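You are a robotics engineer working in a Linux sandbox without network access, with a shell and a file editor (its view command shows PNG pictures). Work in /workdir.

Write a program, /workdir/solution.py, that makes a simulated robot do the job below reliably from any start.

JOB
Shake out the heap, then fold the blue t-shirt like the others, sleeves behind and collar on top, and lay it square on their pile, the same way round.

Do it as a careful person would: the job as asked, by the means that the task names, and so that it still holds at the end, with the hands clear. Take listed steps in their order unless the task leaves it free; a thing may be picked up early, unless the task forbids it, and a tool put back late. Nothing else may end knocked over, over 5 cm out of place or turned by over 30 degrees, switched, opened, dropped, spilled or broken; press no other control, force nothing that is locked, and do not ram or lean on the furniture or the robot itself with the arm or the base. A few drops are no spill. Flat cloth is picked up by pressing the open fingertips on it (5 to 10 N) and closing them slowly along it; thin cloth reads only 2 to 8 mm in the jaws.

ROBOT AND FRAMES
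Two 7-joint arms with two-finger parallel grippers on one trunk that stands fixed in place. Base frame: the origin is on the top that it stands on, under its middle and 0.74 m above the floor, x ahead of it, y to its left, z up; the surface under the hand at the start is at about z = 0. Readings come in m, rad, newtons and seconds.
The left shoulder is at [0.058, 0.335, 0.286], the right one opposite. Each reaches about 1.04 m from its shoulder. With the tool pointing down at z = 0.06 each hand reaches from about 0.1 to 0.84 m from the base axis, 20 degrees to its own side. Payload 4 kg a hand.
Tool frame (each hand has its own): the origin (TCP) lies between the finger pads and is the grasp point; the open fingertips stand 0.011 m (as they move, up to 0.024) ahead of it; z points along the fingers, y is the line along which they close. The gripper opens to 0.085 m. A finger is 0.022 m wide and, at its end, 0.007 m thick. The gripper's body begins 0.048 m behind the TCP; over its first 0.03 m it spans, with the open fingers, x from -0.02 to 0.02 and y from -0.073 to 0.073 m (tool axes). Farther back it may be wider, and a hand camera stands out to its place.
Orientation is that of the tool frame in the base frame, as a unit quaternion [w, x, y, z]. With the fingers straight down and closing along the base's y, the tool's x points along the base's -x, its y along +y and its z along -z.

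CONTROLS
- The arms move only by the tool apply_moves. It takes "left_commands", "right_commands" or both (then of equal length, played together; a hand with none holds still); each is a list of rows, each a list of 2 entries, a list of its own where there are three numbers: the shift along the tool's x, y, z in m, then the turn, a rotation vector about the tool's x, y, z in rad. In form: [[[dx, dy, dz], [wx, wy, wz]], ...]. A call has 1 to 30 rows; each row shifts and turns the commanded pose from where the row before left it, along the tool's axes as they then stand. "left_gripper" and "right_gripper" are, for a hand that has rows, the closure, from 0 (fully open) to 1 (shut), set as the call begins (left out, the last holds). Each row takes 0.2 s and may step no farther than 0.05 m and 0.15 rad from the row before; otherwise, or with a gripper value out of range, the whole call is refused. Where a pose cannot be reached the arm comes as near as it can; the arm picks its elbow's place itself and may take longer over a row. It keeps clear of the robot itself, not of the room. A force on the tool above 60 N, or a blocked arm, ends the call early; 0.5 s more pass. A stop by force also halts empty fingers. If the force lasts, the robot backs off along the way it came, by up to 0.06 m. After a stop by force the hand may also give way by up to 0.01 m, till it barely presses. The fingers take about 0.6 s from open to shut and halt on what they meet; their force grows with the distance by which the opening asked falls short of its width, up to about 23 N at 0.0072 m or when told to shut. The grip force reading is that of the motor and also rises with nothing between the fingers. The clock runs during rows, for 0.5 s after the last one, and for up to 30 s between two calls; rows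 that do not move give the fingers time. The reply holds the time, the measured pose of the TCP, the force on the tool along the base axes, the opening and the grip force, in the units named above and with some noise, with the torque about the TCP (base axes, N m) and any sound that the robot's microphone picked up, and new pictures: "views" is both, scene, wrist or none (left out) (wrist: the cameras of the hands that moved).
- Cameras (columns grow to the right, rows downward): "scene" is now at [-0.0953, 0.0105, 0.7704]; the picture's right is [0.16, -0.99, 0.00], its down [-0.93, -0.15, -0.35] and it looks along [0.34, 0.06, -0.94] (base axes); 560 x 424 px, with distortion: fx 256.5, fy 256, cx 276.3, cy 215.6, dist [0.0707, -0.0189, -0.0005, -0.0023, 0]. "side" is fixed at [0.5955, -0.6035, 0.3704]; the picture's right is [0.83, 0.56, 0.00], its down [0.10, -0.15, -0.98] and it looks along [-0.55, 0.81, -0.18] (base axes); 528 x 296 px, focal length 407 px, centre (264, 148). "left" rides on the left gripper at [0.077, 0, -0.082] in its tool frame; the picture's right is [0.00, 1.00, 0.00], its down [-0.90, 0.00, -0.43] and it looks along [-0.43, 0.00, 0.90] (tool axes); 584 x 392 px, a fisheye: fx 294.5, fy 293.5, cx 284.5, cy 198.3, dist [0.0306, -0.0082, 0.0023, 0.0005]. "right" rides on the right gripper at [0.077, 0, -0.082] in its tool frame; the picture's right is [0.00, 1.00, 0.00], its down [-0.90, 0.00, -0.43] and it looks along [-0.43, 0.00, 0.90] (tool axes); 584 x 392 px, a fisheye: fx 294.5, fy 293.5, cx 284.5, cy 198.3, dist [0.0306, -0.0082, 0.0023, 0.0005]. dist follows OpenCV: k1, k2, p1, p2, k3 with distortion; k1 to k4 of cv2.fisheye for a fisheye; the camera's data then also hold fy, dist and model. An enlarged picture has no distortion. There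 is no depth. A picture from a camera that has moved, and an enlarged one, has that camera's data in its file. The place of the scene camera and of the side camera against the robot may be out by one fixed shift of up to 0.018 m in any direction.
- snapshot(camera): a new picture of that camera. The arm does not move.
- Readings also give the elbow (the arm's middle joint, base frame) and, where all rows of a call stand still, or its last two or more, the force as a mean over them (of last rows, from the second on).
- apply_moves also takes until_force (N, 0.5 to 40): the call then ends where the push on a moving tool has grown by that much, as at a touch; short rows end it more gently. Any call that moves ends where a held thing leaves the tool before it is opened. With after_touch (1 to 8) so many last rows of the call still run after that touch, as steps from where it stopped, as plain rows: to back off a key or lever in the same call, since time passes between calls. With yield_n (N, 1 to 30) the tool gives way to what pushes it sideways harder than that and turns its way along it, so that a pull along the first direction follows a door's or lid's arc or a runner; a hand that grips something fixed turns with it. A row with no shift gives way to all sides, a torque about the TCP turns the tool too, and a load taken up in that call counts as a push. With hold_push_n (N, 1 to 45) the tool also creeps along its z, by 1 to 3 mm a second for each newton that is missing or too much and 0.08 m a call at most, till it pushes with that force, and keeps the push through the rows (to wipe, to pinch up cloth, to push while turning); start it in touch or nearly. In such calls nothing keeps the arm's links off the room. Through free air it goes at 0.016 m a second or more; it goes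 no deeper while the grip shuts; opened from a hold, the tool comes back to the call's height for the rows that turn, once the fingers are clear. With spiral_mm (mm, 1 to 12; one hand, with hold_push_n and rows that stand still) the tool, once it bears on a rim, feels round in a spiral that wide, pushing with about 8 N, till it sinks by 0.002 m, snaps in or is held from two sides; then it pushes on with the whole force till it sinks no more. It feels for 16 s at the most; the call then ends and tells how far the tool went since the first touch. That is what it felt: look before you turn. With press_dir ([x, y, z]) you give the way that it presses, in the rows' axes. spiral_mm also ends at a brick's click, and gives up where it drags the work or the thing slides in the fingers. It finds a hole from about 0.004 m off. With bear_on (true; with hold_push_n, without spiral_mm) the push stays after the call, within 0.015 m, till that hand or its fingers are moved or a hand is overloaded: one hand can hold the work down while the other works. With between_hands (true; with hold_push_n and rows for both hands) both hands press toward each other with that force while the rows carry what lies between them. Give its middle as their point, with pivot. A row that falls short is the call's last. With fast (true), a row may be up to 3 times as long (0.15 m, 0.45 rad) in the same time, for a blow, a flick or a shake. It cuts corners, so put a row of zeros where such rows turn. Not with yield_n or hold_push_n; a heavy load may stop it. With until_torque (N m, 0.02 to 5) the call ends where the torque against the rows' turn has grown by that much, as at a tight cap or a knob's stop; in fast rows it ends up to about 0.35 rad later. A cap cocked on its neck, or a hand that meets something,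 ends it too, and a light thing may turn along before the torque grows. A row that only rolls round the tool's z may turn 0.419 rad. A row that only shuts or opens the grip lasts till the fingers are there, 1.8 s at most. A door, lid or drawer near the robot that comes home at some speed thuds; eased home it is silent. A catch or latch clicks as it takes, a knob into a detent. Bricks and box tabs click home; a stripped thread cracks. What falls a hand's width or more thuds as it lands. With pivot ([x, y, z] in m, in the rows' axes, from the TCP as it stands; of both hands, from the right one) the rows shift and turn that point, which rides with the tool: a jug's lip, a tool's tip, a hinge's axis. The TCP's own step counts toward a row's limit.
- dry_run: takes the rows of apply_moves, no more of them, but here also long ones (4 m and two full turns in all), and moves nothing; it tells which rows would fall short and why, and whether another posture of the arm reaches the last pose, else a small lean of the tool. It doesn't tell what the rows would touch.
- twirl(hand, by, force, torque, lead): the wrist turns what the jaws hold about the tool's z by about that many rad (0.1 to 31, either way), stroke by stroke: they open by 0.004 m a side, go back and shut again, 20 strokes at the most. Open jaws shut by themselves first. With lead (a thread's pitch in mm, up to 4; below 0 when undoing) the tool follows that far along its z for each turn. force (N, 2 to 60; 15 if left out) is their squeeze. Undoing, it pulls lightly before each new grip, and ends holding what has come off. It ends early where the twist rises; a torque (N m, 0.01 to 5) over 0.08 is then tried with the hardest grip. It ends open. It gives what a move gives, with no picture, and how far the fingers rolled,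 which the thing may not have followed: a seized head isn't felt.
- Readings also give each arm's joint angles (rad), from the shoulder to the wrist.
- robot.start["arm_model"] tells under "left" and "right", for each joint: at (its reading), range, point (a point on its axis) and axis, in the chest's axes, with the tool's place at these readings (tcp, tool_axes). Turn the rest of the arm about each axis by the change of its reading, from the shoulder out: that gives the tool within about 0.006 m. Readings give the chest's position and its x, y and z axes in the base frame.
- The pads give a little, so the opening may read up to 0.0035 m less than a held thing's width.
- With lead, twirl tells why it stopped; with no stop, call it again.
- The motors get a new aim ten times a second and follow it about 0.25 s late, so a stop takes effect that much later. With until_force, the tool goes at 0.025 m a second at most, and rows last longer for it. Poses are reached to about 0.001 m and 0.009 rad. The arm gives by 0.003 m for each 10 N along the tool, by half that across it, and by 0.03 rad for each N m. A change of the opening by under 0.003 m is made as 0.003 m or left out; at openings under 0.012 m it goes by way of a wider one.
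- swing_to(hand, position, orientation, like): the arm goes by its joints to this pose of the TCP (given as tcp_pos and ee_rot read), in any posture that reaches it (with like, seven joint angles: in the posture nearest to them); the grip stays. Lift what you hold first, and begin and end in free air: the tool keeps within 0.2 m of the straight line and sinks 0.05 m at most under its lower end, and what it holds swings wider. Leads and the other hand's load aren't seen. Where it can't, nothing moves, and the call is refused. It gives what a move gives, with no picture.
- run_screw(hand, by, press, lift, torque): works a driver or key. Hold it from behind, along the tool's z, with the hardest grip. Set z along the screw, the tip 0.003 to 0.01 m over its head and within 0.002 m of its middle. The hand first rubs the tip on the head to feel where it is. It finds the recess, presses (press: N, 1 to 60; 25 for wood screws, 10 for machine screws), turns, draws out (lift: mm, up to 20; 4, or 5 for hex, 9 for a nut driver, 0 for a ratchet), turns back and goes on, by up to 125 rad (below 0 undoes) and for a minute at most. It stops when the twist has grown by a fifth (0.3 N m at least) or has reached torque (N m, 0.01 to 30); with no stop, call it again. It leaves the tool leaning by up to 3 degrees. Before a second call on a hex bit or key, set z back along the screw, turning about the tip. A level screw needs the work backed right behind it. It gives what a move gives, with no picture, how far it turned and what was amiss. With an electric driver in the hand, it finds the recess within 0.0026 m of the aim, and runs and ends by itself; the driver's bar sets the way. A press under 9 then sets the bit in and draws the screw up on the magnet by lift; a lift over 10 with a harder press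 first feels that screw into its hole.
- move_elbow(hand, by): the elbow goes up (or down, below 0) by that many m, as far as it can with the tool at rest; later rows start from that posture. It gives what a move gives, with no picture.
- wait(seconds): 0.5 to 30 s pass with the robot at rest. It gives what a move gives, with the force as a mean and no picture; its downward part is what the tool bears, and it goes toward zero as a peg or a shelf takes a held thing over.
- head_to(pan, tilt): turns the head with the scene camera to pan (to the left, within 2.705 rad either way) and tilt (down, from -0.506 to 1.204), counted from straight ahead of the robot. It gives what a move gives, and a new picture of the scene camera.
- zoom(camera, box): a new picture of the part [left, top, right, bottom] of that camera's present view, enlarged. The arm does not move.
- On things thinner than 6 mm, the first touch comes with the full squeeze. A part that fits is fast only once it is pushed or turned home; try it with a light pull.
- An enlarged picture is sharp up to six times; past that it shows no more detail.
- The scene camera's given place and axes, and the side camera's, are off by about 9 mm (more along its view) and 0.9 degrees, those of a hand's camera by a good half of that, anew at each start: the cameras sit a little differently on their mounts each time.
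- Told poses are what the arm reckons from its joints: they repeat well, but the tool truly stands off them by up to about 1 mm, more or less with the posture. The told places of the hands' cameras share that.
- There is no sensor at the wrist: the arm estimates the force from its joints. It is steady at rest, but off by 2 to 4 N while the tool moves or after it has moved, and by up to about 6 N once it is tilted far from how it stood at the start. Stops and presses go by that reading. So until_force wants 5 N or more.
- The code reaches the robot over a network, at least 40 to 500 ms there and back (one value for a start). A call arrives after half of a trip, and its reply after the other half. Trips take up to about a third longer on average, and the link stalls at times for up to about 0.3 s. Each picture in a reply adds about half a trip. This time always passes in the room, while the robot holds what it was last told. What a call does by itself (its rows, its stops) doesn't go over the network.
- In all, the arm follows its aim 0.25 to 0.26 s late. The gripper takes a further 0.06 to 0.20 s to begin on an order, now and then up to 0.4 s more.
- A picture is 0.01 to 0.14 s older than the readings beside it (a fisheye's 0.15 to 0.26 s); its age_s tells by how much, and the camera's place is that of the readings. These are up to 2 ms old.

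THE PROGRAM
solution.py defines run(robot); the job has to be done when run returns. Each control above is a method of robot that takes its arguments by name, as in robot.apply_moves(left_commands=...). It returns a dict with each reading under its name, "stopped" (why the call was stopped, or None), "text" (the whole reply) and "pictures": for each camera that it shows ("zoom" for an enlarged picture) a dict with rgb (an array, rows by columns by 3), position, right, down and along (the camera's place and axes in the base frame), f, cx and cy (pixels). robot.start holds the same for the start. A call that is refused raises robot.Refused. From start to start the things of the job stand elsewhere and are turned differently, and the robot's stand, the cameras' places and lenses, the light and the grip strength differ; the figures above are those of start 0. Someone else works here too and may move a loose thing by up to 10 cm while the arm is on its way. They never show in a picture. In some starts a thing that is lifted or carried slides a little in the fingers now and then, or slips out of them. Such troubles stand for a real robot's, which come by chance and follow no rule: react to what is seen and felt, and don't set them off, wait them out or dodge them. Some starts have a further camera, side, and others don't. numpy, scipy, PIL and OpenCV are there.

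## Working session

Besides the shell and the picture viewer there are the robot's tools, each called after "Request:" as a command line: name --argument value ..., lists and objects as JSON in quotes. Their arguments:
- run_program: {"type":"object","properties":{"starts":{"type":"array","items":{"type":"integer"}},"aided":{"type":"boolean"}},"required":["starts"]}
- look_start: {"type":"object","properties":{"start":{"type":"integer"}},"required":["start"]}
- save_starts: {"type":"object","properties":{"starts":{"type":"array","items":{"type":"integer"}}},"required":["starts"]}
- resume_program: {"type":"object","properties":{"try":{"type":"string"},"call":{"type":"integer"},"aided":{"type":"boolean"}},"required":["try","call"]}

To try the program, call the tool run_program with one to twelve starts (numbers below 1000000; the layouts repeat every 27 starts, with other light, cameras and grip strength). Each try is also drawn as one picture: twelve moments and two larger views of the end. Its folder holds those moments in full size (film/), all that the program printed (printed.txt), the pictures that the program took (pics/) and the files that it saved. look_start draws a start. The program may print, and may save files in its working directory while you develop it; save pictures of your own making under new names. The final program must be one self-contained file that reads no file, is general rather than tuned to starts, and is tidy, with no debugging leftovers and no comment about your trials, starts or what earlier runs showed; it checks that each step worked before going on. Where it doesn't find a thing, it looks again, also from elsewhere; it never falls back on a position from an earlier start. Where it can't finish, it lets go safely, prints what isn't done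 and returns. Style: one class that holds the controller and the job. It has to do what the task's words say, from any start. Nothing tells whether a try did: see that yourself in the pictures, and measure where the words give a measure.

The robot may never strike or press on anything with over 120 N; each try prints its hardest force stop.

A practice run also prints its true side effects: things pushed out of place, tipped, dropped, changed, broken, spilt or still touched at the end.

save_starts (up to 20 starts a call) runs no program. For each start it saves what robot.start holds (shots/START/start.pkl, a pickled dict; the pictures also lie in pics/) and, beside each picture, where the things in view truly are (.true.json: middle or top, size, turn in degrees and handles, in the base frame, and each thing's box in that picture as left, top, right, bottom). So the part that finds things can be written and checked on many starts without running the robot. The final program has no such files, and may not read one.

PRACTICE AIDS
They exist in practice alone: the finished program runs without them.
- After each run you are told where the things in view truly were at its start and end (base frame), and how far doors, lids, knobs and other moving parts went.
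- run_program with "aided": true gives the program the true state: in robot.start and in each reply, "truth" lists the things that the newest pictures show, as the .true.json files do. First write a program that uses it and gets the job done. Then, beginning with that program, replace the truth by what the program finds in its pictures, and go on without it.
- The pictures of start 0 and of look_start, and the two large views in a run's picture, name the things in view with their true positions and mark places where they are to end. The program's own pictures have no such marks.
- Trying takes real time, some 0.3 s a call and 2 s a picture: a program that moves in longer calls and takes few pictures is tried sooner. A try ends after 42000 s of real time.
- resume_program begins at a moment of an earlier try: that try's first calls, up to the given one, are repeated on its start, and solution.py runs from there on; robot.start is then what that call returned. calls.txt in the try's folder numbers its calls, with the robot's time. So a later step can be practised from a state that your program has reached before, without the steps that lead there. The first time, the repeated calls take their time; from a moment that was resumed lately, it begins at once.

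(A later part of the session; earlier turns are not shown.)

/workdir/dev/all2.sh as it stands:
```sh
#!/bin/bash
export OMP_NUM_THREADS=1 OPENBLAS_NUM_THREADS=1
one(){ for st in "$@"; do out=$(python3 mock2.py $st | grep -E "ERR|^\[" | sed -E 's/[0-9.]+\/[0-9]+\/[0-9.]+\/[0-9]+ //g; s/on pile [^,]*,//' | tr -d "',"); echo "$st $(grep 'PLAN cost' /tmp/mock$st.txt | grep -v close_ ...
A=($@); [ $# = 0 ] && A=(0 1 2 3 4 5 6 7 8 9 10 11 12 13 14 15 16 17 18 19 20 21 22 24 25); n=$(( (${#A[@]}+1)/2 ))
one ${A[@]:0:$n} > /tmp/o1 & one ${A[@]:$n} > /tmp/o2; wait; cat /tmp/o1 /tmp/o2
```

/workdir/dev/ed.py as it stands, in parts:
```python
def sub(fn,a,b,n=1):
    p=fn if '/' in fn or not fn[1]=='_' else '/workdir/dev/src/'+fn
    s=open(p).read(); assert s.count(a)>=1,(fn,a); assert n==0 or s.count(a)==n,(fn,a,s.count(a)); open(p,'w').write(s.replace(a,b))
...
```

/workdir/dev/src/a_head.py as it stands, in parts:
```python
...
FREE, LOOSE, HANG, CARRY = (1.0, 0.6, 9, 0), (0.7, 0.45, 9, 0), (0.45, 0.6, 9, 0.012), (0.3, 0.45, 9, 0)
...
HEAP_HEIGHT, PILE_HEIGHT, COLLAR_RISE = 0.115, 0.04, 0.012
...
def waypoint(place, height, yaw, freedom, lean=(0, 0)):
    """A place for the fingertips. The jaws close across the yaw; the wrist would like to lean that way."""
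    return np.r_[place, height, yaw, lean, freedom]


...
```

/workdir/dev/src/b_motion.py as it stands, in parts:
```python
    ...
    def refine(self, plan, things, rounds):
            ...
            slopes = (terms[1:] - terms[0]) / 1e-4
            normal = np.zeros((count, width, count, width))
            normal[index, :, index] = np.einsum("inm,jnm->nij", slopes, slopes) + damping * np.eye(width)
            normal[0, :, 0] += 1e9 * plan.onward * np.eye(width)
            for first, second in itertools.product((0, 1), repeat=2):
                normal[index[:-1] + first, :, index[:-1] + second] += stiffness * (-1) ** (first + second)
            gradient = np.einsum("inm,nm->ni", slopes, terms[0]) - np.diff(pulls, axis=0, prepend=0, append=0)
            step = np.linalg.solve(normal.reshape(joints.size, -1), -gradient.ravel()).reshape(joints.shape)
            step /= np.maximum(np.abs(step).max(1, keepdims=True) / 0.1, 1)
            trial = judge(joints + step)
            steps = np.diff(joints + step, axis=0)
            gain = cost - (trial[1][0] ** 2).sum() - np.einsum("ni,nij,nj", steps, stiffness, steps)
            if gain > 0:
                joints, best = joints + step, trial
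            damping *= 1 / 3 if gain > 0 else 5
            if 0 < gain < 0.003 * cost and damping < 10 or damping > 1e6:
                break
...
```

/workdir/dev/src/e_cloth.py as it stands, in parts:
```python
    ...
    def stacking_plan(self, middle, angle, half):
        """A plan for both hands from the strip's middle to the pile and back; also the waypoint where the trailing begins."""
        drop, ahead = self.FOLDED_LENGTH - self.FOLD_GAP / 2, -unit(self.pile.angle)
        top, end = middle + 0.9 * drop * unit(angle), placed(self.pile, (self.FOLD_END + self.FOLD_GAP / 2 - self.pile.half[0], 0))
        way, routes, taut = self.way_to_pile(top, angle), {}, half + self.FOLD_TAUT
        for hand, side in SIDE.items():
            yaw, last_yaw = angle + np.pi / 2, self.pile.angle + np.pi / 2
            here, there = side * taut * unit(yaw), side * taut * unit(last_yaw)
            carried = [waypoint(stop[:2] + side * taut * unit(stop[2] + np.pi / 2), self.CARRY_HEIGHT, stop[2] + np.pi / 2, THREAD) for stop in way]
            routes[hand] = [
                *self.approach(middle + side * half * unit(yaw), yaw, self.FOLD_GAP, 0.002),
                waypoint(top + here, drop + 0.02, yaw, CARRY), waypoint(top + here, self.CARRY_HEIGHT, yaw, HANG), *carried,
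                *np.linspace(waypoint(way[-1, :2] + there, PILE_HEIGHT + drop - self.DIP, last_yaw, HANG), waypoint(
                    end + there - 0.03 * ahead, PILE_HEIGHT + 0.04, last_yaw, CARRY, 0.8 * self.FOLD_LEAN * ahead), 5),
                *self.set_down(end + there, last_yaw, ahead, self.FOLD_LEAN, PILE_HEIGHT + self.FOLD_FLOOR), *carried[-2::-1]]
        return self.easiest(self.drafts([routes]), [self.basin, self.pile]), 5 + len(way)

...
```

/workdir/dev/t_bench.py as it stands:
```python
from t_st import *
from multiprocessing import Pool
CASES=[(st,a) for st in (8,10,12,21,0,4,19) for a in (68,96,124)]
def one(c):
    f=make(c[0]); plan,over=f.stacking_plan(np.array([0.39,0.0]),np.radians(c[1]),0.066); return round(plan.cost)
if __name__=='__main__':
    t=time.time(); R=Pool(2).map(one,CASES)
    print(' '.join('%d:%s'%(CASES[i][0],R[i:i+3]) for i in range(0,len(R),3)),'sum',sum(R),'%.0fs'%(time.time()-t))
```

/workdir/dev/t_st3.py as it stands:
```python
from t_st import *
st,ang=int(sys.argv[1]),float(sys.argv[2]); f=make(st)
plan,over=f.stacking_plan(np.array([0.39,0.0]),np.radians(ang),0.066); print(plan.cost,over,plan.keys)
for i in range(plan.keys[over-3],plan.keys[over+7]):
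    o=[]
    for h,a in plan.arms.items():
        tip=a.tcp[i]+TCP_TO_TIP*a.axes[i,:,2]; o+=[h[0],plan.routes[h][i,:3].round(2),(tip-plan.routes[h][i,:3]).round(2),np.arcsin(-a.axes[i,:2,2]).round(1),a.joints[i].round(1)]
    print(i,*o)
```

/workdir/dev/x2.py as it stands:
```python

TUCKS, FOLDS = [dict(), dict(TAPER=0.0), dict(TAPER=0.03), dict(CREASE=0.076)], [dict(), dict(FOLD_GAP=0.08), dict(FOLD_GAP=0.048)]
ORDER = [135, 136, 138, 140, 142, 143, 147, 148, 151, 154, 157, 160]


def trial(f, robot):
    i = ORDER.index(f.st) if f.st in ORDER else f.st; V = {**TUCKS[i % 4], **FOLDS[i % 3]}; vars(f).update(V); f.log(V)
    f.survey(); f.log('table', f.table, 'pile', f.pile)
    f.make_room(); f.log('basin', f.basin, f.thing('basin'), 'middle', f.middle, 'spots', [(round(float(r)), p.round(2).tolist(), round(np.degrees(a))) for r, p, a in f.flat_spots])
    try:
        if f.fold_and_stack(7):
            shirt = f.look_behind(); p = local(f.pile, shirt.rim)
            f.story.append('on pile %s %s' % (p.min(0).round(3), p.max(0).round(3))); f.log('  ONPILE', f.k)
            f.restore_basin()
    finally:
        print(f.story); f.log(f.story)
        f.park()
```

```bash
cd /workdir/dev; python3 t_st3.py 4 124 | tail -13; sed -i 's|keepdims=True) / 0.1, 1)|keepdims=True) / 0.25, 1)|' src/b_motion.py;  python3 t_st3.py 4 96 | tail -13
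```

```text
18 l [-0.1   0.23  0.28] [-0. -0.  0.] [-0.1  0. ] [ 2.4 -0.2 -0.3  2.   0.   1.4  1.1] r [0.02 0.16 0.28] [ 0. -0. -0.] [0.1 0. ] [ 1.   0.9 -1.6  1.2  0.8  1.7  0.3]
19 l [-0.14  0.27  0.28] [-0.  0.  0.] [-0.1  0. ] [ 2.4 -0.1 -0.4  2.   0.   1.4  1. ] r [-0.03  0.18  0.28] [ 0. -0. -0.] [ 0.1 -0. ] [ 1.1  0.9 -1.5  1.2  0.8  1.7  0.2]
20 l [-0.17  0.31  0.28] [0. 0. 0.] [-0.1  0.1] [ 2.5 -0.1 -0.6  1.9  0.   1.4  0.9] r [-0.08  0.21  0.28] [0. 0. 0.] [ 0.1 -0. ] [ 1.2  0.9 -1.4  1.1  0.9  1.6  0. ]
21 l [-0.21  0.35  0.28] [0. 0. 0.] [-0.   0.1] [ 2.6 -0.  -0.7  1.9  0.1  1.3  0.8] r [-0.13  0.23  0.28] [0. 0. 0.] [ 0.1 -0.1] [ 1.4  0.9 -1.4  1.   0.9  1.6 -0.1]
22 l [-0.14  0.41  0.28] [-0.  0. -0.] [-0.1  0.1] [ 2.7 -0.1 -0.8  2.  -0.   1.4  0.7] r [-0.08  0.29  0.28] [-0.  0. -0.] [ 0.  -0.1] [ 1.5  1.  -1.3  0.8  1.   1.7 -0.1]
23 l [-0.07  0.48  0.28] [-0.03  0.01  0.  ] [-0.1  0. ] [ 2.8 -0.2 -0.9  2.  -0.1  1.4  0.7] r [-0.02  0.35  0.28] [-0.03  0.01  0.  ] [-0.1 -0.3] [ 1.6  1.  -1.1  0.7  1.2  1.6 -0. ]
24 l [-0.    0.55  0.28] [-0.02  0.02  0.  ] [-0.2 -0.1] [ 2.9 -0.2 -1.   2.  -0.3  1.4  0.7] r [0.03 0.41 0.28] [-0.02  0.02  0.  ] [-0.3 -0.4] [ 1.6  1.  -1.   0.5  1.3  1.5  0. ]
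25 l [-0.    0.55  0.24] [-0.01  0.01  0.  ] [-0.4 -0.1] [ 2.9  0.1 -1.   2.1 -0.3  1.2  0.6] r [0.03 0.41 0.24] [-0.02  0.02  0.  ] [-0.6 -0.4] [ 1.7  1.1 -0.9  0.7  1.5  1.5  0.1]
26 l [-0.05  0.53  0.2 ] [-0.  0.  0.] [-0.3 -0.1] [ 2.9  0.2 -1.   2.1 -0.2  1.1  0.6] r [-0.01  0.4   0.2 ] [-0.01  0.    0.  ] [-0.6 -0.5] [ 1.7  1.1 -0.9  0.9  1.5  1.5 -0.2]
27 l [-0.09  0.52  0.16] [-0.  0.  0.] [-0.3 -0.1] [ 2.9  0.3 -0.9  2.1 -0.1  1.   0.7] r [-0.06  0.39  0.16] [ 0. -0. -0.] [-0.3 -0.4] [ 1.6  1.1 -1.   0.9  1.4  1.4 -0.4]
28 l [-0.14  0.51  0.12] [-0.  0.  0.] [-0.4 -0.1] [ 2.9  0.5 -0.8  2.1  0.   0.9  0.7] r [-0.1   0.38  0.12] [ 0. -0.  0.] [-0.2 -0.4] [ 1.6  1.1 -1.   1.   1.3  1.4 -0.6]
29 l [-0.18  0.5   0.08] [0. 0. 0.] [-0.4 -0.2] [ 2.9  0.7 -0.7  2.   0.1  0.9  0.8] r [-0.14  0.36  0.08] [0. 0. 0.] [-0.2 -0.3] [ 1.6  1.2 -1.   1.   1.3  1.3 -0.6]
30 l [-0.21  0.49  0.06] [0. 0. 0.] [-0.4 -0.2] [ 2.9  0.7 -0.7  2.   0.2  0.9  0.8] r [-0.17  0.35  0.06] [0. 0. 0.] [-0.1 -0.3] [ 1.6  1.2 -1.1  1.   1.3  1.3 -0.7]
18 l [-0.1   0.23  0.28] [-0. -0.  0.] [-0.2 -0.1] [ 2.3 -0.1 -0.3  2.  -0.   1.4  1.1] r [0.02 0.16 0.28] [ 0. -0. -0.] [0.1 0.1] [ 1.1  0.6 -0.9  1.2  0.4  1.5  0.6]
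19 l [-0.14  0.27  0.28] [-0. -0.  0.] [-0.2 -0. ] [ 2.4 -0.1 -0.4  2.   0.   1.4  1. ] r [-0.03  0.18  0.28] [ 0. -0. -0.] [0.1 0. ] [ 1.3  0.7 -0.9  1.1  0.4  1.5  0.4]
20 l [-0.17  0.31  0.28] [0. 0. 0.] [-0.1  0.1] [ 2.5 -0.1 -0.5  1.9  0.   1.4  0.9] r [-0.08  0.21  0.28] [ 0. -0.  0.] [ 0.1 -0. ] [ 1.4  0.7 -0.8  1.1  0.4  1.5  0.2]
21 l [-0.21  0.35  0.28] [0. 0. 0.] [-0.   0.1] [ 2.6 -0.  -0.7  1.9  0.1  1.3  0.8] r [-0.13  0.23  0.28] [0. 0. 0.] [ 0.1 -0.1] [ 1.5  0.7 -0.8  1.   0.5  1.4  0.1]
22 l [-0.14  0.41  0.28] [-0.  0. -0.] [-0.1  0.1] [ 2.8 -0.1 -0.8  1.9  0.   1.4  0.7] r [-0.08  0.29  0.28] [-0. -0. -0.] [-0.  -0.2] [ 1.5  0.7 -0.7  1.   0.6  1.4 -0. ]
23 l [-0.07  0.48  0.28] [-0.03  0.    0.  ] [-0.1  0.1] [ 2.9 -0.1 -0.9  1.9 -0.   1.4  0.6] r [-0.02  0.35  0.28] [-0.03  0.    0.  ] [-0.2 -0.4] [ 1.6  0.7 -0.6  1.   0.8  1.3 -0.1]
24 l [-0.    0.55  0.28] [-0.04  0.02  0.  ] [-0.3 -0.1] [ 2.9 -0.  -1.   1.9 -0.3  1.4  0.5] r [0.03 0.41 0.28] [-0.04  0.02  0.  ] [-0.3 -0.6] [ 1.6  0.8 -0.5  0.9  0.9  1.1 -0. ]
25 l [-0.    0.55  0.24] [-0.02  0.01  0.  ] [-0.4 -0.1] [ 2.9  0.1 -1.   2.1 -0.3  1.2  0.5] r [0.03 0.41 0.24] [-0.03  0.02  0.  ] [-0.4 -0.5] [ 1.7  0.9 -0.4  0.9  1.1  1.2  0.1]
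26 l [-0.05  0.53  0.2 ] [-0.01  0.    0.  ] [-0.3 -0.1] [ 2.9  0.2 -1.   2.1 -0.2  1.1  0.5] r [-0.01  0.4   0.2 ] [-0.02  0.01  0.  ] [-0.4 -0.5] [ 1.7  0.9 -0.5  1.   1.1  1.1  0.2]
27 l [-0.09  0.52  0.16] [-0. -0.  0.] [-0.3 -0.1] [ 2.9  0.3 -0.9  2.2 -0.   0.9  0.6] r [-0.06  0.39  0.16] [-0.  0. -0.] [-0.2 -0.5] [ 1.7  0.9 -0.5  1.1  0.9  1.  -0.2]
28 l [-0.14  0.51  0.12] [-0. -0.  0.] [-0.3 -0.1] [ 2.9  0.4 -0.8  2.2  0.1  0.8  0.6] r [-0.1   0.38  0.12] [ 0. -0. -0.] [-0.1 -0.4] [ 1.7  0.9 -0.5  1.1  0.8  1.  -0.4]
29 l [-0.18  0.5   0.08] [0. 0. 0.] [-0.3 -0.1] [ 2.9  0.6 -0.8  2.1  0.2  0.8  0.6] r [-0.14  0.36  0.08] [0. 0. 0.] [-0.  -0.4] [ 1.7  1.  -0.5  1.2  0.8  0.8 -0.5]
30 l [-0.21  0.49  0.06] [0. 0. 0.] [-0.3 -0.1] [ 2.9  0.7 -0.7  2.   0.2  0.8  0.7] r [-0.17  0.35  0.06] [0. 0. 0.] [ 0.  -0.3] [ 1.7  1.  -0.5  1.1  0.8  0.8 -0.5]
```

```bash
cd /workdir/dev; python3 - <<'E'
from ed import *
sub('e_cloth.py','''                *np.linspace(waypoint(way[-1, :2] + there, PILE_HEIGHT + drop - self.DIP, last_yaw, HANG), waypoint(
                    end + there - 0.03 * ahead, PILE_HEIGHT + 0.04, last_yaw, CARRY, 0.8 * self.FOLD_LEAN * ahead), 5),
''','''                *np.linspace(waypoint(way[-1, :2] + there, PILE_HEIGHT + drop - self.DIP, last_yaw, HANG, self.FOLD_LEAN * ahead),
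                             waypoint(end + there - 0.03 * ahead, PILE_HEIGHT + 0.04, last_yaw, CARRY, self.FOLD_LEAN * ahead), 5),
''')
E
python3 t_bench.py; sed -i 's|keepdims=True) / 0.25, 1)|keepdims=True) / 0.2, 1)|' src/b_motion.py; python3 t_bench.py
```

```text
8:[49, 51, 48] 10:[48, 46, 48] 12:[64, 57, 54] 21:[53, 49, 49] 0:[74, 74, 68] 4:[95, 79, 74] 19:[69, 85, 66] sum 1300 69s
8:[49, 50, 50] 10:[54, 50, 51] 12:[62, 59, 59] 21:[52, 50, 48] 0:[74, 64, 70] 4:[78, 181, 73] 19:[88, 90, 81] sum 1433 67s
```

```bash
cd /workdir/dev; sed -i 's|keepdims=True) / 0.2, 1)|keepdims=True) / 0.25, 1)|' src/b_motion.py; ./build.sh dbg.py x2.py; ./all2.sh 2>&1 | cut -c1-150
```

```text
0 bas:7 han:26 lay:23 han:6 lay:20 tuc:19 tuc:14 sta:60 bas:7  short 0 miss 0   LAID 0.50 -0.11 124 [ends hem tuck tuck stack [0.432 0.162] on pile [-
1 bas:7 han:15 lay:16 han:10 lay:25 tuc:20 tuc:12 sta:53 bas:7  short 0 miss 0   LAID 0.32 -0.18 68 [ends hem tuck tuck stack [0.432 0.162] on pile [-
2 bas:7 han:20 lay:23 han:6 lay:18 tuc:19 tuc:14 sta:50 bas:7  short 0 miss 0   LAID 0.50 -0.11 124 [ends hem tuck tuck stack [0.432 0.162] on pile [-
3 bas:5 han:20 lay:18 han:10 lay:24 tuc:19 tuc:11 sta:57 bas:5  short 0 miss 0   LAID 0.40 -0.32 110 [ends hem tuck tuck stack [0.432 0.156] on pile [
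4 bas:6 han:14 lay:21 han:6 lay:21 tuc:17 tuc:14 sta:135 bas:7  short 0 miss 0   LAID 0.52 -0.14 124 [ends hem tuck tuck stack [0.432 0.162] on pile [
5 bas:6 han:16 lay:18 han:10 lay:31 tuc:19 tuc:11 sta:71 bas:5  short 0 miss 0   LAID 0.43 -0.28 110 [ends hem tuck tuck stack [0.432 0.162] on pile [
6 bas:5 han:37 lay:30 han:11 lay:25 tuc:15 tuc:10 sta:91 bas:5  short 0 miss 0   LAID 0.45 -0.34 124 [ends hem tuck tuck stack [0.432 0.162] on pile [
7 bas:5 han:22 lay:18 han:10 lay:24 tuc:19 tuc:11 sta:68 bas:4  short 0 miss 0   LAID 0.40 -0.32 110 [ends hem tuck tuck stack [0.432 0.156] on pile [
8 bas:7 han:15 lay:24 han:6 lay:21 tuc:17 tuc:14 sta:48 bas:7  short 0 miss 0   LAID 0.52 -0.14 124 [ends hem tuck tuck stack [0.432 0.162] on pile [-
9 bas:5 han:16 lay:18 han:10 lay:21 tuc:19 tuc:11 sta:60 bas:5  short 0 miss 0   LAID 0.43 -0.28 110 [ends hem tuck tuck stack [0.432 0.162] on pile [
10 bas:6 han:15 lay:23 han:6 lay:20 tuc:17 tuc:14 sta:53 bas:6  short 0 miss 0   LAID 0.52 -0.14 124 [ends hem tuck tuck stack [0.432 0.162] on pile [
11 bas:6 han:17 lay:17 han:10 lay:35 tuc:24 tuc:13 sta:89 bas:6  short 0 miss 0   LAID 0.42 -0.20 110 [ends hem tuck tuck stack [0.432 0.156] on pile 
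12 bas:6 han:14 lay:22 han:6 lay:18 tuc:16 tuc:13 sta:57 bas:7  short 0 miss 0   LAID 0.54 -0.16 124 [ends hem tuck tuck stack [0.432 0.162] on pile [
13 bas:6 han:20 lay:19 han:10 lay:27 tuc:19 tuc:10 sta:84 bas:6  short 0 miss 0   LAID 0.40 -0.32 110 [ends hem tuck tuck stack [0.432 0.162] on pile 
14 bas:6 han:15 lay:24 han:6 lay:20 tuc:17 tuc:14 sta:51 bas:7  short 0 miss 0   LAID 0.52 -0.14 124 [ends hem tuck tuck stack [0.432 0.162] on pile [
15 bas:6 han:16 lay:16 han:10 lay:26 tuc:26 tuc:13 sta:65 bas:6  short 0 miss 0   LAID 0.25 -0.18 68 [ends hem tuck tuck stack [0.432 0.156] on pile [
16 bas:5 han:17 lay:24 han:7 lay:20 tuc:16 tuc:12 sta:61 bas:6  short 0 miss 0   LAID 0.47 -0.22 124 [ends hem tuck tuck stack [0.432 0.162] on pile [
17 bas:5 han:15 lay:17 han:10 lay:23 tuc:19 tuc:11 sta:61 bas:5  short 0 miss 0   LAID 0.43 -0.28 110 [ends hem tuck tuck stack [0.432 0.162] on pile 
18 bas:5 han:16 lay:24 han:7 lay:20 tuc:16 tuc:12 sta:61 bas:5  short 0 miss 0   LAID 0.47 -0.22 124 [ends hem tuck tuck stack [0.432 0.162] on pile [
19 bas:8 han:16 lay:16 han:10 lay:25 tuc:16 tuc:13 sta:83 bas:8  short 0 miss 0   LAID 0.30 -0.13 54 [ends hem tuck tuck stack [0.432 0.156] on pile [
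20 bas:7 han:26 lay:23 han:6 lay:19 tuc:19 tuc:14 sta:58 bas:7  short 0 miss 0   LAID 0.50 -0.11 124 [ends hem tuck tuck stack [0.432 0.162] on pile [
21 bas:7 han:14 lay:16 han:10 lay:25 tuc:20 tuc:12 sta:49 bas:7  short 0 miss 0   LAID 0.32 -0.18 68 [ends hem tuck tuck stack [0.432 0.162] on pile [
22 bas:6 han:16 lay:24 han:6 lay:23 tuc:19 tuc:13 sta:69 bas:7  short 0 miss 0   LAID 0.49 -0.16 124 [ends hem tuck tuck stack [0.432 0.162] on pile [
24 bas:5 han:13 lay:24 han:7 lay:20 tuc:16 tuc:12 sta:72 bas:4  short 0 miss 0   LAID 0.47 -0.22 124 [ends hem tuck tuck stack [0.432 0.162] on pile [
25 bas:6 han:16 lay:20 han:10 lay:26 tuc:26 tuc:13 sta:52 bas:6  short 0 miss 0   LAID 0.25 -0.18 68 [ends hem tuck tuck stack [0.432 0.162] on pile [
```

Request:
run_program --starts '[135,136,138,140,142,143,147,148,151,154,157,160]' --aided true

```text
start 135: the program ran to its end; ended at 387 s after 169 calls; force stops 1, the hardest at 71 N; side effects: none; picture: runs/014_start135/film.png
truly, at the start (base frame, m): blue t-shirt middle [0.154, 0.104, 0.033], its own corners (two of the hem, then the upper outer ends) [[0.204, 0.051, 0.002], [0.155, 0.092, 0.002], [0.193, 0.202, 0.001], [0.138, 0.008, 0.001]], the middle of its top edge [0.102, 0.179, 0.002], 20% lying open; washing basin middle [0.519, 0.055, 0.043], turned -48.0 degrees
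truly, at the end (base frame, m): blue t-shirt middle [0.47, -0.002, 0.039], its own corners (two of the hem, then the upper outer ends) [[0.489, -0.1, 0.069], [0.587, -0.056, 0.03], [0.469, 0.042, 0.005], [0.31, 0.059, 0.009]], the middle of its top edge [0.475, 0.116, 0.007], 29% lying open
['the basin has been moved', 'the basin has been moved', 'the basin has been moved', '0.20/24/0.54/99 ends', '0.66/15/1.56/4 shoulders', '0.71/13/0.89/4 hem', '0.59/13/0.76/6 shoulders', 'stopped in row 7 (right hand): the force', '0.19/22/0.52/17 ends', 'there is no room for the hands', '0.19/22/0.33/17 fetch', 'there is no room for the hands']
ERR Unfinished('the hands cannot get at the shirt') 1247
real 5656 clock 387.1

start 136: the program ran to its end; ended at 434 s after 184 calls; force stops 0; side effects: none; picture: runs/014_start136/film.png
truly, at the start (base frame, m): blue t-shirt middle [0.224, 0.033, 0.033], its own corners (two of the hem, then the upper outer ends) [[0.275, -0.02, 0.002], [0.226, 0.021, 0.002], [0.263, 0.131, 0.001], [0.209, -0.063, 0.001]], the middle of its top edge [0.173, 0.109, 0.002], 20% lying open; washing basin middle [0.584, -0.014, 0.043], turned -43.0 degrees
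truly, at the end (base frame, m): blue t-shirt middle [-0.137, 0.45, 0.055], its own corners (two of the hem, then the upper outer ends) [[-0.107, 0.575, 0.053], [-0.018, 0.479, 0.047], [-0.11, 0.477, 0.046], [-0.103, 0.516, 0.05]], the middle of its top edge [-0.058, 0.518, 0.045], 27% lying open
['0.19/24/0.53/99 ends', '0.67/15/1.49/3 shoulders', '0.70/15/1.19/3 hem', '0.99/2/0.99/1 tuck', '0.75/2/1.01/7 tuck', '0.51/2/1.05/99 stack', '[0.444 0.162]', 'on pile [-0.113 -0.102] [0.108 0.119]']
real 6449 clock 434.2

start 138: the program ran to its end; ended at 532 s after 191 calls; force stops 0; side effects: none; picture: runs/014_start138/film.png
truly, at the start (base frame, m): blue t-shirt middle [0.207, -0.139, 0.033], its own corners (two of the hem, then the upper outer ends) [[0.156, -0.086, 0.002], [0.206, -0.127, 0.002], [0.168, -0.237, 0.001], [0.222, -0.043, 0.001]], the middle of its top edge [0.258, -0.215, 0.002], 20% lying open; washing basin middle [0.53, -0.187, 0.043], turned -36.0 degrees
truly, at the end (base frame, m): blue t-shirt middle [0.37, -0.077, 0.005], its own corners (two of the hem, then the upper outer ends) [[0.283, -0.336, 0.007], [0.103, -0.074, 0.009], [0.322, 0.183, 0.006], [0.541, -0.143, 0.001]], the middle of its top edge [0.52, 0.021, 0.002], 90% lying open; washing basin middle [0.216, -0.7, 0.043], turned -46.0 degrees
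['0.19/99/0.00/99 ends', '0.67/14/0.85/3 hem', '0.92/99/0.00/1 shoulders', '0.82/99/0.00/2 hem', '1.00/99/0.00/2 shoulders', '0.87/5/1.04/3 hem', '0.94/99/0.00/3 shoulders']
real 8012 clock 531.7

start 140: the program ran to its end; ended at 458 s after 173 calls; force stops 1, the hardest at 60 N; side effects: none; picture: runs/014_start140/film.png
truly, at the start (base frame, m): blue t-shirt middle [0.224, -0.108, 0.033], its own corners (two of the hem, then the upper outer ends) [[0.275, -0.161, 0.002], [0.226, -0.12, 0.002], [0.263, -0.01, 0.001], [0.209, -0.204, 0.001]], the middle of its top edge [0.173, -0.033, 0.002], 20% lying open; washing basin middle [0.6, -0.167, 0.043], turned -49.0 degrees
truly, at the end (base frame, m): blue t-shirt middle [0.334, -0.156, 0.005], its own corners (two of the hem, then the upper outer ends) [[0.345, -0.393, 0.013], [0.391, -0.225, 0.008], [0.134, 0.012, 0.011], [0.578, -0.129, 0.006]], the middle of its top edge [0.368, 0.031, 0.002], 71% lying open; washing basin middle [0.25, -0.661, 0.043], turned -45.0 degrees
['0.18/25/0.33/99 ends', '0.66/16/1.54/2 hem', '0.97/2/0.97/2 tuck', '0.73/1/1.00/7 tuck', '0.48/2/1.04/99 stack', '[0.441 0.153]', 'stopped in row 19 (right hand): the forc', '0.48/2/1.04/99 ends', '0.56/8/1.22/10 ends']
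real 6686 clock 457.8

start 142: the program ran to its end; ended at 437 s after 179 calls; force stops 0; side effects: none; picture: runs/014_start142/film.png
truly, at the start (base frame, m): blue t-shirt middle [0.26, -0.214, 0.033], its own corners (two of the hem, then the upper outer ends) [[0.311, -0.268, 0.002], [0.261, -0.226, 0.002], [0.299, -0.116, 0.001], [0.245, -0.31, 0.001]], the middle of its top edge [0.209, -0.139, 0.002], 20% lying open; washing basin middle [0.613, -0.278, 0.043], turned -55.0 degrees
truly, at the end (base frame, m): blue t-shirt middle [0.319, -0.135, 0.04], its own corners (two of the hem, then the upper outer ends) [[0.348, -0.129, 0.002], [0.329, -0.186, 0.001], [0.322, -0.113, 0.001], [0.266, -0.112, 0.001]], the middle of its top edge [0.284, -0.042, 0.019], 15% lying open; washing basin middle [0.284, -0.767, 0.043], turned -45.0 degrees
['0.19/24/0.52/99 ends', '0.67/14/0.86/3 hem', '1.00/2/1.00/1 tuck', '0.76/2/1.02/12 tuck', '0.51/2/1.06/99 stack', '[0.444 0.162]', 'stopped in row 22 (right hand): the arm ', '0.51/2/1.06/99 ends', 'an arm fell short', '0.15/25/0.41/99 fetch']
real 6664 clock 436.7

start 143: the program ran to its end; ended at 365 s after 160 calls; force stops 0; side effects: none; picture: runs/014_start143/film.png
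truly, at the start (base frame, m): blue t-shirt middle [0.224, 0.033, 0.033], its own corners (two of the hem, then the upper outer ends) [[0.275, -0.02, 0.002], [0.226, 0.021, 0.002], [0.263, 0.131, 0.001], [0.209, -0.063, 0.001]], the middle of its top edge [0.173, 0.109, 0.002], 20% lying open; washing basin middle [0.572, -0.043, 0.043], turned -55.0 degrees
truly, at the end (base frame, m): blue t-shirt middle [-0.151, 0.453, 0.056], its own corners (two of the hem, then the upper outer ends) [[-0.181, 0.593, 0.037], [-0.051, 0.508, 0.044], [-0.136, 0.499, 0.048], [-0.128, 0.523, 0.05]], the middle of its top edge [-0.081, 0.534, 0.043], 29% lying open
['0.19/24/0.52/99 ends', '0.68/16/1.46/3 hem', '1.00/2/1.00/2 tuck', '0.76/1/1.02/7 tuck', '0.51/1/1.05/99 stack', '[0.447 0.162]', 'on pile [-0.117 -0.107] [0.099 0.126]']
real 5577 clock 364.6

start 147: the program ran to its end; ended at 470 s after 186 calls; force stops 0; side effects: none; picture: runs/014_start147/film.png
truly, at the start (base frame, m): blue t-shirt middle [0.242, 0.037, 0.033], its own corners (two of the hem, then the upper outer ends) [[0.192, 0.091, 0.002], [0.241, 0.049, 0.002], [0.203, -0.06, 0.001], [0.258, 0.133, 0.001]], the middle of its top edge [0.294, -0.038, 0.002], 20% lying open; washing basin middle [0.57, -0.011, 0.043], turned -52.0 degrees
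truly, at the end (base frame, m): blue t-shirt middle [0.393, -0.065, 0.007], its own corners (two of the hem, then the upper outer ends) [[0.25, -0.127, 0.002], [0.396, -0.256, 0.01], [0.561, -0.055, 0.001], [0.38, 0.081, 0.001]], the middle of its top edge [0.481, 0.108, 0.005], 65% lying open; washing basin middle [0.254, 0.409, 0.043], turned -44.0 degrees
['0.19/99/0.00/99 ends', '0.67/14/0.84/3 hem', '0.92/99/0.00/1 shoulders', '0.81/99/0.00/3 hem', '0.91/99/0.00/2 shoulders', '0.92/99/0.00/3 hem', '0.90/1/0.98/1 tuck']
real 7342 clock 470.2

start 148: the program ran to its end; ended at 457 s after 189 calls; force stops 0; side effects: none; picture: runs/014_start148/film.png
truly, at the start (base frame, m): blue t-shirt middle [0.172, -0.104, 0.033], its own corners (two of the hem, then the upper outer ends) [[0.121, -0.051, 0.002], [0.17, -0.092, 0.002], [0.133, -0.202, 0.001], [0.187, -0.008, 0.001]], the middle of its top edge [0.223, -0.179, 0.002], 20% lying open; washing basin middle [0.501, -0.187, 0.043], turned -58.0 degrees
truly, at the end (base frame, m): blue t-shirt middle [0.38, -0.117, 0.006], its own corners (two of the hem, then the upper outer ends) [[0.463, -0.338, 0.002], [0.6, -0.236, 0.011], [0.414, 0.029, 0.001], [0.244, -0.065, 0.001]], the middle of its top edge [0.247, 0.038, 0.002], 70% lying open; washing basin middle [0.166, -0.676, 0.043], turned -45.0 degrees
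['0.19/99/0.00/99 ends', '0.68/13/0.84/3 hem', '0.95/99/0.00/2 shoulders', '0.83/99/0.00/3 hem', '0.90/3/0.99/2 shoulders', '0.85/6/1.02/3 hem', '1.00/2/1.00/2 tuck']
real 6506 clock 456.5

start 151: the program ran to its end; ended at 381 s after 163 calls; force stops 0; side effects: none; picture: runs/014_start151/film.png
truly, at the start (base frame, m): blue t-shirt middle [0.189, -0.073, 0.033], its own corners (two of the hem, then the upper outer ends) [[0.24, -0.126, 0.002], [0.191, -0.085, 0.002], [0.228, 0.025, 0.001], [0.174, -0.169, 0.001]], the middle of its top edge [0.138, 0.003, 0.002], 20% lying open; washing basin middle [0.55, -0.146, 0.043], turned -34.0 degrees
truly, at the end (base frame, m): blue t-shirt middle [-0.182, 0.274, 0.055], its own corners (two of the hem, then the upper outer ends) [[-0.174, 0.379, 0.06], [-0.061, 0.275, 0.048], [-0.151, 0.324, 0.054], [-0.194, 0.342, 0.051]], the middle of its top edge [-0.113, 0.355, 0.043], 28% lying open
['0.20/24/0.54/99 ends', '0.67/14/0.86/3 hem', '0.99/2/0.99/1 tuck', '0.76/2/1.03/7 tuck', '0.51/2/1.05/99 stack', '[0.447 0.162]', 'on pile [-0.118 -0.115] [0.107 0.111]']
real 5624 clock 381.2

start 154: the program ran to its end; ended at 443 s after 200 calls; force stops 0; side effects: none; picture: runs/014_start154/film.png
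truly, at the start (base frame, m): blue t-shirt middle [0.245, 0.048, 0.033], its own corners (two of the hem, then the upper outer ends) [[0.171, 0.05, 0.002], [0.235, 0.055, 0.002], [0.286, -0.049, 0.001], [0.188, 0.126, 0.001]], the middle of its top edge [0.334, 0.031, 0.002], 20% lying open; washing basin middle [0.526, 0.241, 0.043], turned 10.0 degrees
truly, at the end (base frame, m): blue t-shirt middle [-0.208, 0.118, 0.056], its own corners (two of the hem, then the upper outer ends) [[-0.299, 0.18, 0.051], [-0.191, 0.198, 0.064], [-0.182, 0.183, 0.053], [-0.261, 0.149, 0.057]], the middle of its top edge [-0.247, 0.221, 0.044], 29% lying open; washing basin middle [0.532, 0.238, 0.043], turned 10.0 degrees
['0.19/99/0.00/99 ends', '0.62/17/1.39/2 shoulders', '0.70/13/0.87/3 hem', '0.98/2/0.98/2 tuck', '0.74/2/1.00/7 tuck', '0.51/3/1.05/5 stack', '[0.435 0.165]', 'an arm fell short', 'on pile [-0.116 -0.1  ] [0.112 0.113]']
real 6465 clock 442.6

start 157: the program ran to its end; ended at 490 s after 173 calls; force stops 1, the hardest at 82 N; side effects: none; picture: runs/014_start157/film.png
truly, at the start (base frame, m): blue t-shirt middle [0.172, 0.037, 0.033], its own corners (two of the hem, then the upper outer ends) [[0.121, 0.091, 0.002], [0.17, 0.049, 0.002], [0.133, -0.06, 0.001], [0.187, 0.133, 0.001]], the middle of its top edge [0.223, -0.038, 0.002], 20% lying open; washing basin middle [0.507, -0.006, 0.043], turned -41.0 degrees
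truly, at the end (base frame, m): blue t-shirt middle [0.456, -0.102, 0.036], its own corners (two of the hem, then the upper outer ends) [[0.223, -0.144, 0.006], [0.447, -0.339, 0.007], [0.669, -0.122, 0.066], [0.411, 0.095, 0.053]], the middle of its top edge [0.553, 0.012, 0.007], 69% lying open
['the basin has been moved', 'the basin has been moved', 'the basin has been moved', '0.20/99/0.00/99 ends', '0.68/14/0.85/3 hem', '0.86/99/0.00/3 shoulders', 'stopped in row 3 (left hand): the force ', '0.85/99/0.00/3 ends', 'the cloth is not in the jaws', '0.85/99/0.00/3 ends', 'the cloth is not in the jaws', '0.84/99/0.00/3 ends', 'the cloth is not in the jaws', '0.84/99/0.00/3 ends', 'the cloth is not in the jaws']
real 5914 clock 490.3

start 160: the program ran to its end; ended at 473 s after 178 calls; force stops 0; side effects: none; picture: runs/014_start160/film.png
truly, at the start (base frame, m): blue t-shirt middle [0.172, 0.037, 0.033], its own corners (two of the hem, then the upper outer ends) [[0.121, 0.091, 0.002], [0.17, 0.049, 0.002], [0.133, -0.06, 0.001], [0.187, 0.133, 0.001]], the middle of its top edge [0.223, -0.038, 0.002], 20% lying open; washing basin middle [0.515, -0.023, 0.043], turned -41.0 degrees
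truly, at the end (base frame, m): blue t-shirt middle [0.333, -0.025, 0.009], its own corners (two of the hem, then the upper outer ends) [[0.192, -0.205, 0.002], [0.216, -0.223, 0.002], [0.41, 0.046, 0.006], [0.351, 0.102, 0.001]], the middle of its top edge [0.45, 0.136, 0.014], 46% lying open; washing basin middle [0.186, -0.514, 0.043], turned -45.0 degrees
['0.19/99/0.00/99 ends', '0.62/15/1.48/2 shoulders', '0.66/9/1.56/3 hem', '0.92/2/0.99/1 shoulders', '0.88/4/1.01/2 hem', '1.00/2/1.00/2 tuck', '0.74/2/1.01/7 tuck']
real 7858 clock 473.3
```

View /workdir/runs/014_start143/film.png

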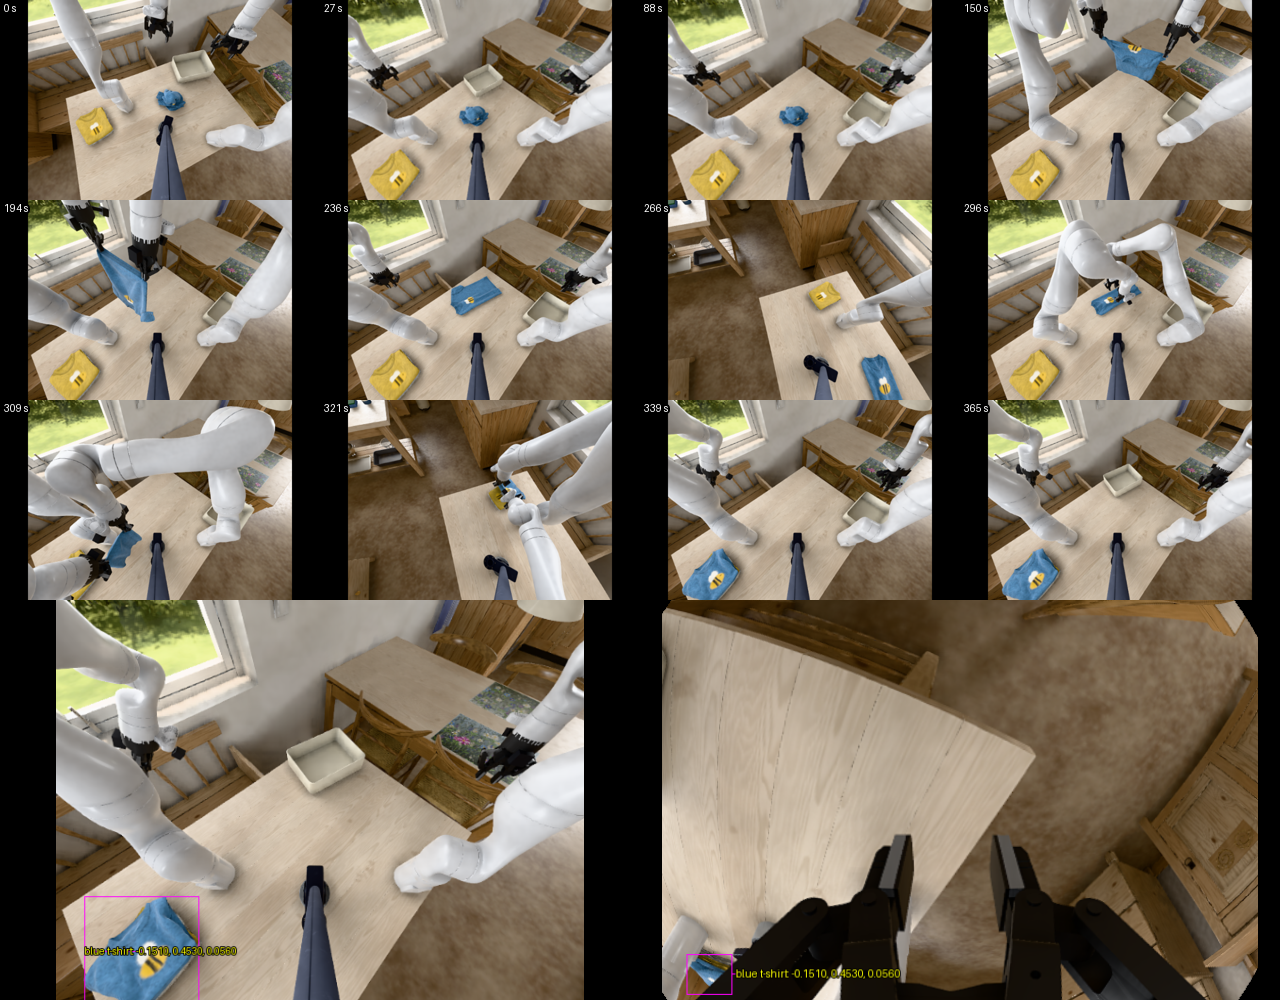

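```bash
cd /workdir/dev; cat looks.py sheet.py; ls ../runs/014_start143 ../runs/014_start143/film; ls ../runs/014_start143/pics | grep png | tr '\n' ' '
```

```text
from load import *
def sheet(run,sts,out='/tmp/a.png',sel=None,cell=0.002,half=0.27):
    rows=[]
    for st in sts:
        f=folder(st); ims=[]
        N=sorted(glob.glob(f'/workdir/runs/{run}_start{st}/look*.pkl'))
        for n in (N if sel is None else N[sel]):
            d=pickle.load(open(n,'rb')); f.mount=d['mount']; c=(d['rim'].min(0)+d['rim'].max(0))/2
            col,s,pl=f.top_view(d['picture'],box(c,0,(half,half)),cell,0.05 if c[0]<0.05 else 0.004); im=show(col*s[...,None]+128*~s[...,None])
            cv2.putText(im,f'{st}/{n[-6:-4]}',(3,14),0,0.5,(0,0,255),1); ims.append(im)
        rows.append(np.hstack(ims))
    w=max(r.shape[1] for r in rows); cv2.imwrite(out,np.vstack([np.pad(r,((0,0),(0,w-r.shape[1]),(0,0))) for r in rows]))
if __name__=='__main__':
    sheet(sys.argv[1],[int(a) for a in sys.argv[2].split(',')],sel=eval(sys.argv[3]) if len(sys.argv)>3 else None,cell=float(sys.argv[4]) if len(sys.argv)>4 else 0.002,half=float(sys.argv[5]) if len(sys.argv)>5 else 0.27)
import sys,cv2,numpy as np,glob
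def sheet(paths,out='/tmp/a.png',cols=3,w=520):
    ims=[]
    for p in paths:
        im=cv2.imread(p); im=cv2.resize(im,(w,int(w*0.72)),interpolation=cv2.INTER_AREA); cv2.putText(im,p.split('/')[-3][-7:]+'/'+p.split('/')[-1][:-4],(3,14),0,0.5,(0,0,255),1); ims.append(im)
    while len(ims)%cols: ims.append(ims[0]*0)
    cv2.imwrite(out,np.vstack([np.hstack(ims[i:i+cols]) for i in range(0,len(ims),cols)]))
if __name__=='__main__':
    run=sys.argv[1]; sheet([f'/workdir/runs/{run}/pics/{n}.png' for n in sys.argv[2].split(',')],cols=int(sys.argv[3]) if len(sys.argv)>3 else 3,w=int(sys.argv[4]) if len(sys.argv)>4 else 520)
../runs/014_start143:
calls.txt
film
film.png
log.txt
look01.pkl
look02.pkl
look03.pkl
look04.pkl
look05.pkl
look06.pkl
pics
printed.txt
self.pkl
solution.py

../runs/014_start143/film:
00_0s.png
01_27s.png
02_88s.png
03_150s.png
04_194s.png
05_236s.png
06_266s.png
07_296s.png
08_309s.png
09_321s.png
10_339s.png
11_365s.png
000_left.png 000_right.png 000_scene.png 000_side.png 006_scene.png 007_scene.png 008_scene.png 009_scene.png 010_zoom.png 011_scene.png 012_scene.png 013_zoom.png 020_left.png 021_right.png 025_left.png 026_right.png 028_scene.png 034_right.png 035_scene.png 045_scene.png 046_zoom.png 053_left.png 054_right.png 057_scene.png 063_scene.png 075_scene.png 076_zoom.png 077_left.png 077_right.png 077_scene.png 078_left.png 078_right.png 078_scene.png 079_left.png 079_right.png 079_scene.png 082_scene.png 083_zoom.png 088_scene.png 097_scene.png 098_zoom.png 099_left.png 099_right.png 099_scene.png 100_left.png 100_right.png 100_scene.png 101_left.png 101_right.png 101_scene.png 102_left.png 102_right.png 102_scene.png 105_scene.png 106_zoom.png 110_scene.png 115_left.png 115_right.png 115_scene.png 116_left.png 116_right.png 116_scene.png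 117_left.png 117_right.png 119_scene.png 120_zoom.png 124_scene.png 128_left.png 128_right.png 128_scene.png 129_left.png 129_right.png 129_scene.png 130_left.png 130_right.png 132_scene.png 133_zoom.png 134_scene.png 135_scene.png 136_zoom.png 137_scene.png 138_scene.png 143_scene.png 147_left.png 147_right.png 147_scene.png 148_left.png 148_right.png 148_scene.png 149_left.png 149_right.png 149_scene.png 150_left.png 150_right.png 150_scene.png 151_left.png 151_right.png 151_scene.png 152_left.png 152_right.png 152_scene.png 153_scene.png 154_scene.png 155_left.png 155_right.png 155_scene.png 156_left.png 156_right.png 156_scene.png 157_left.png 157_right.png 157_scene.png 158_left.png 158_right.png 161_scene.png 162_zoom.png 163_scene.png 164_scene.png 168_right.png 169_scene.png 179_scene.png 
```

```bash
cd /workdir/dev; python3 looks.py 014 136,143,151,154 "slice(-4,None)" 0.0013 0.26
```

```text
(no output)
```

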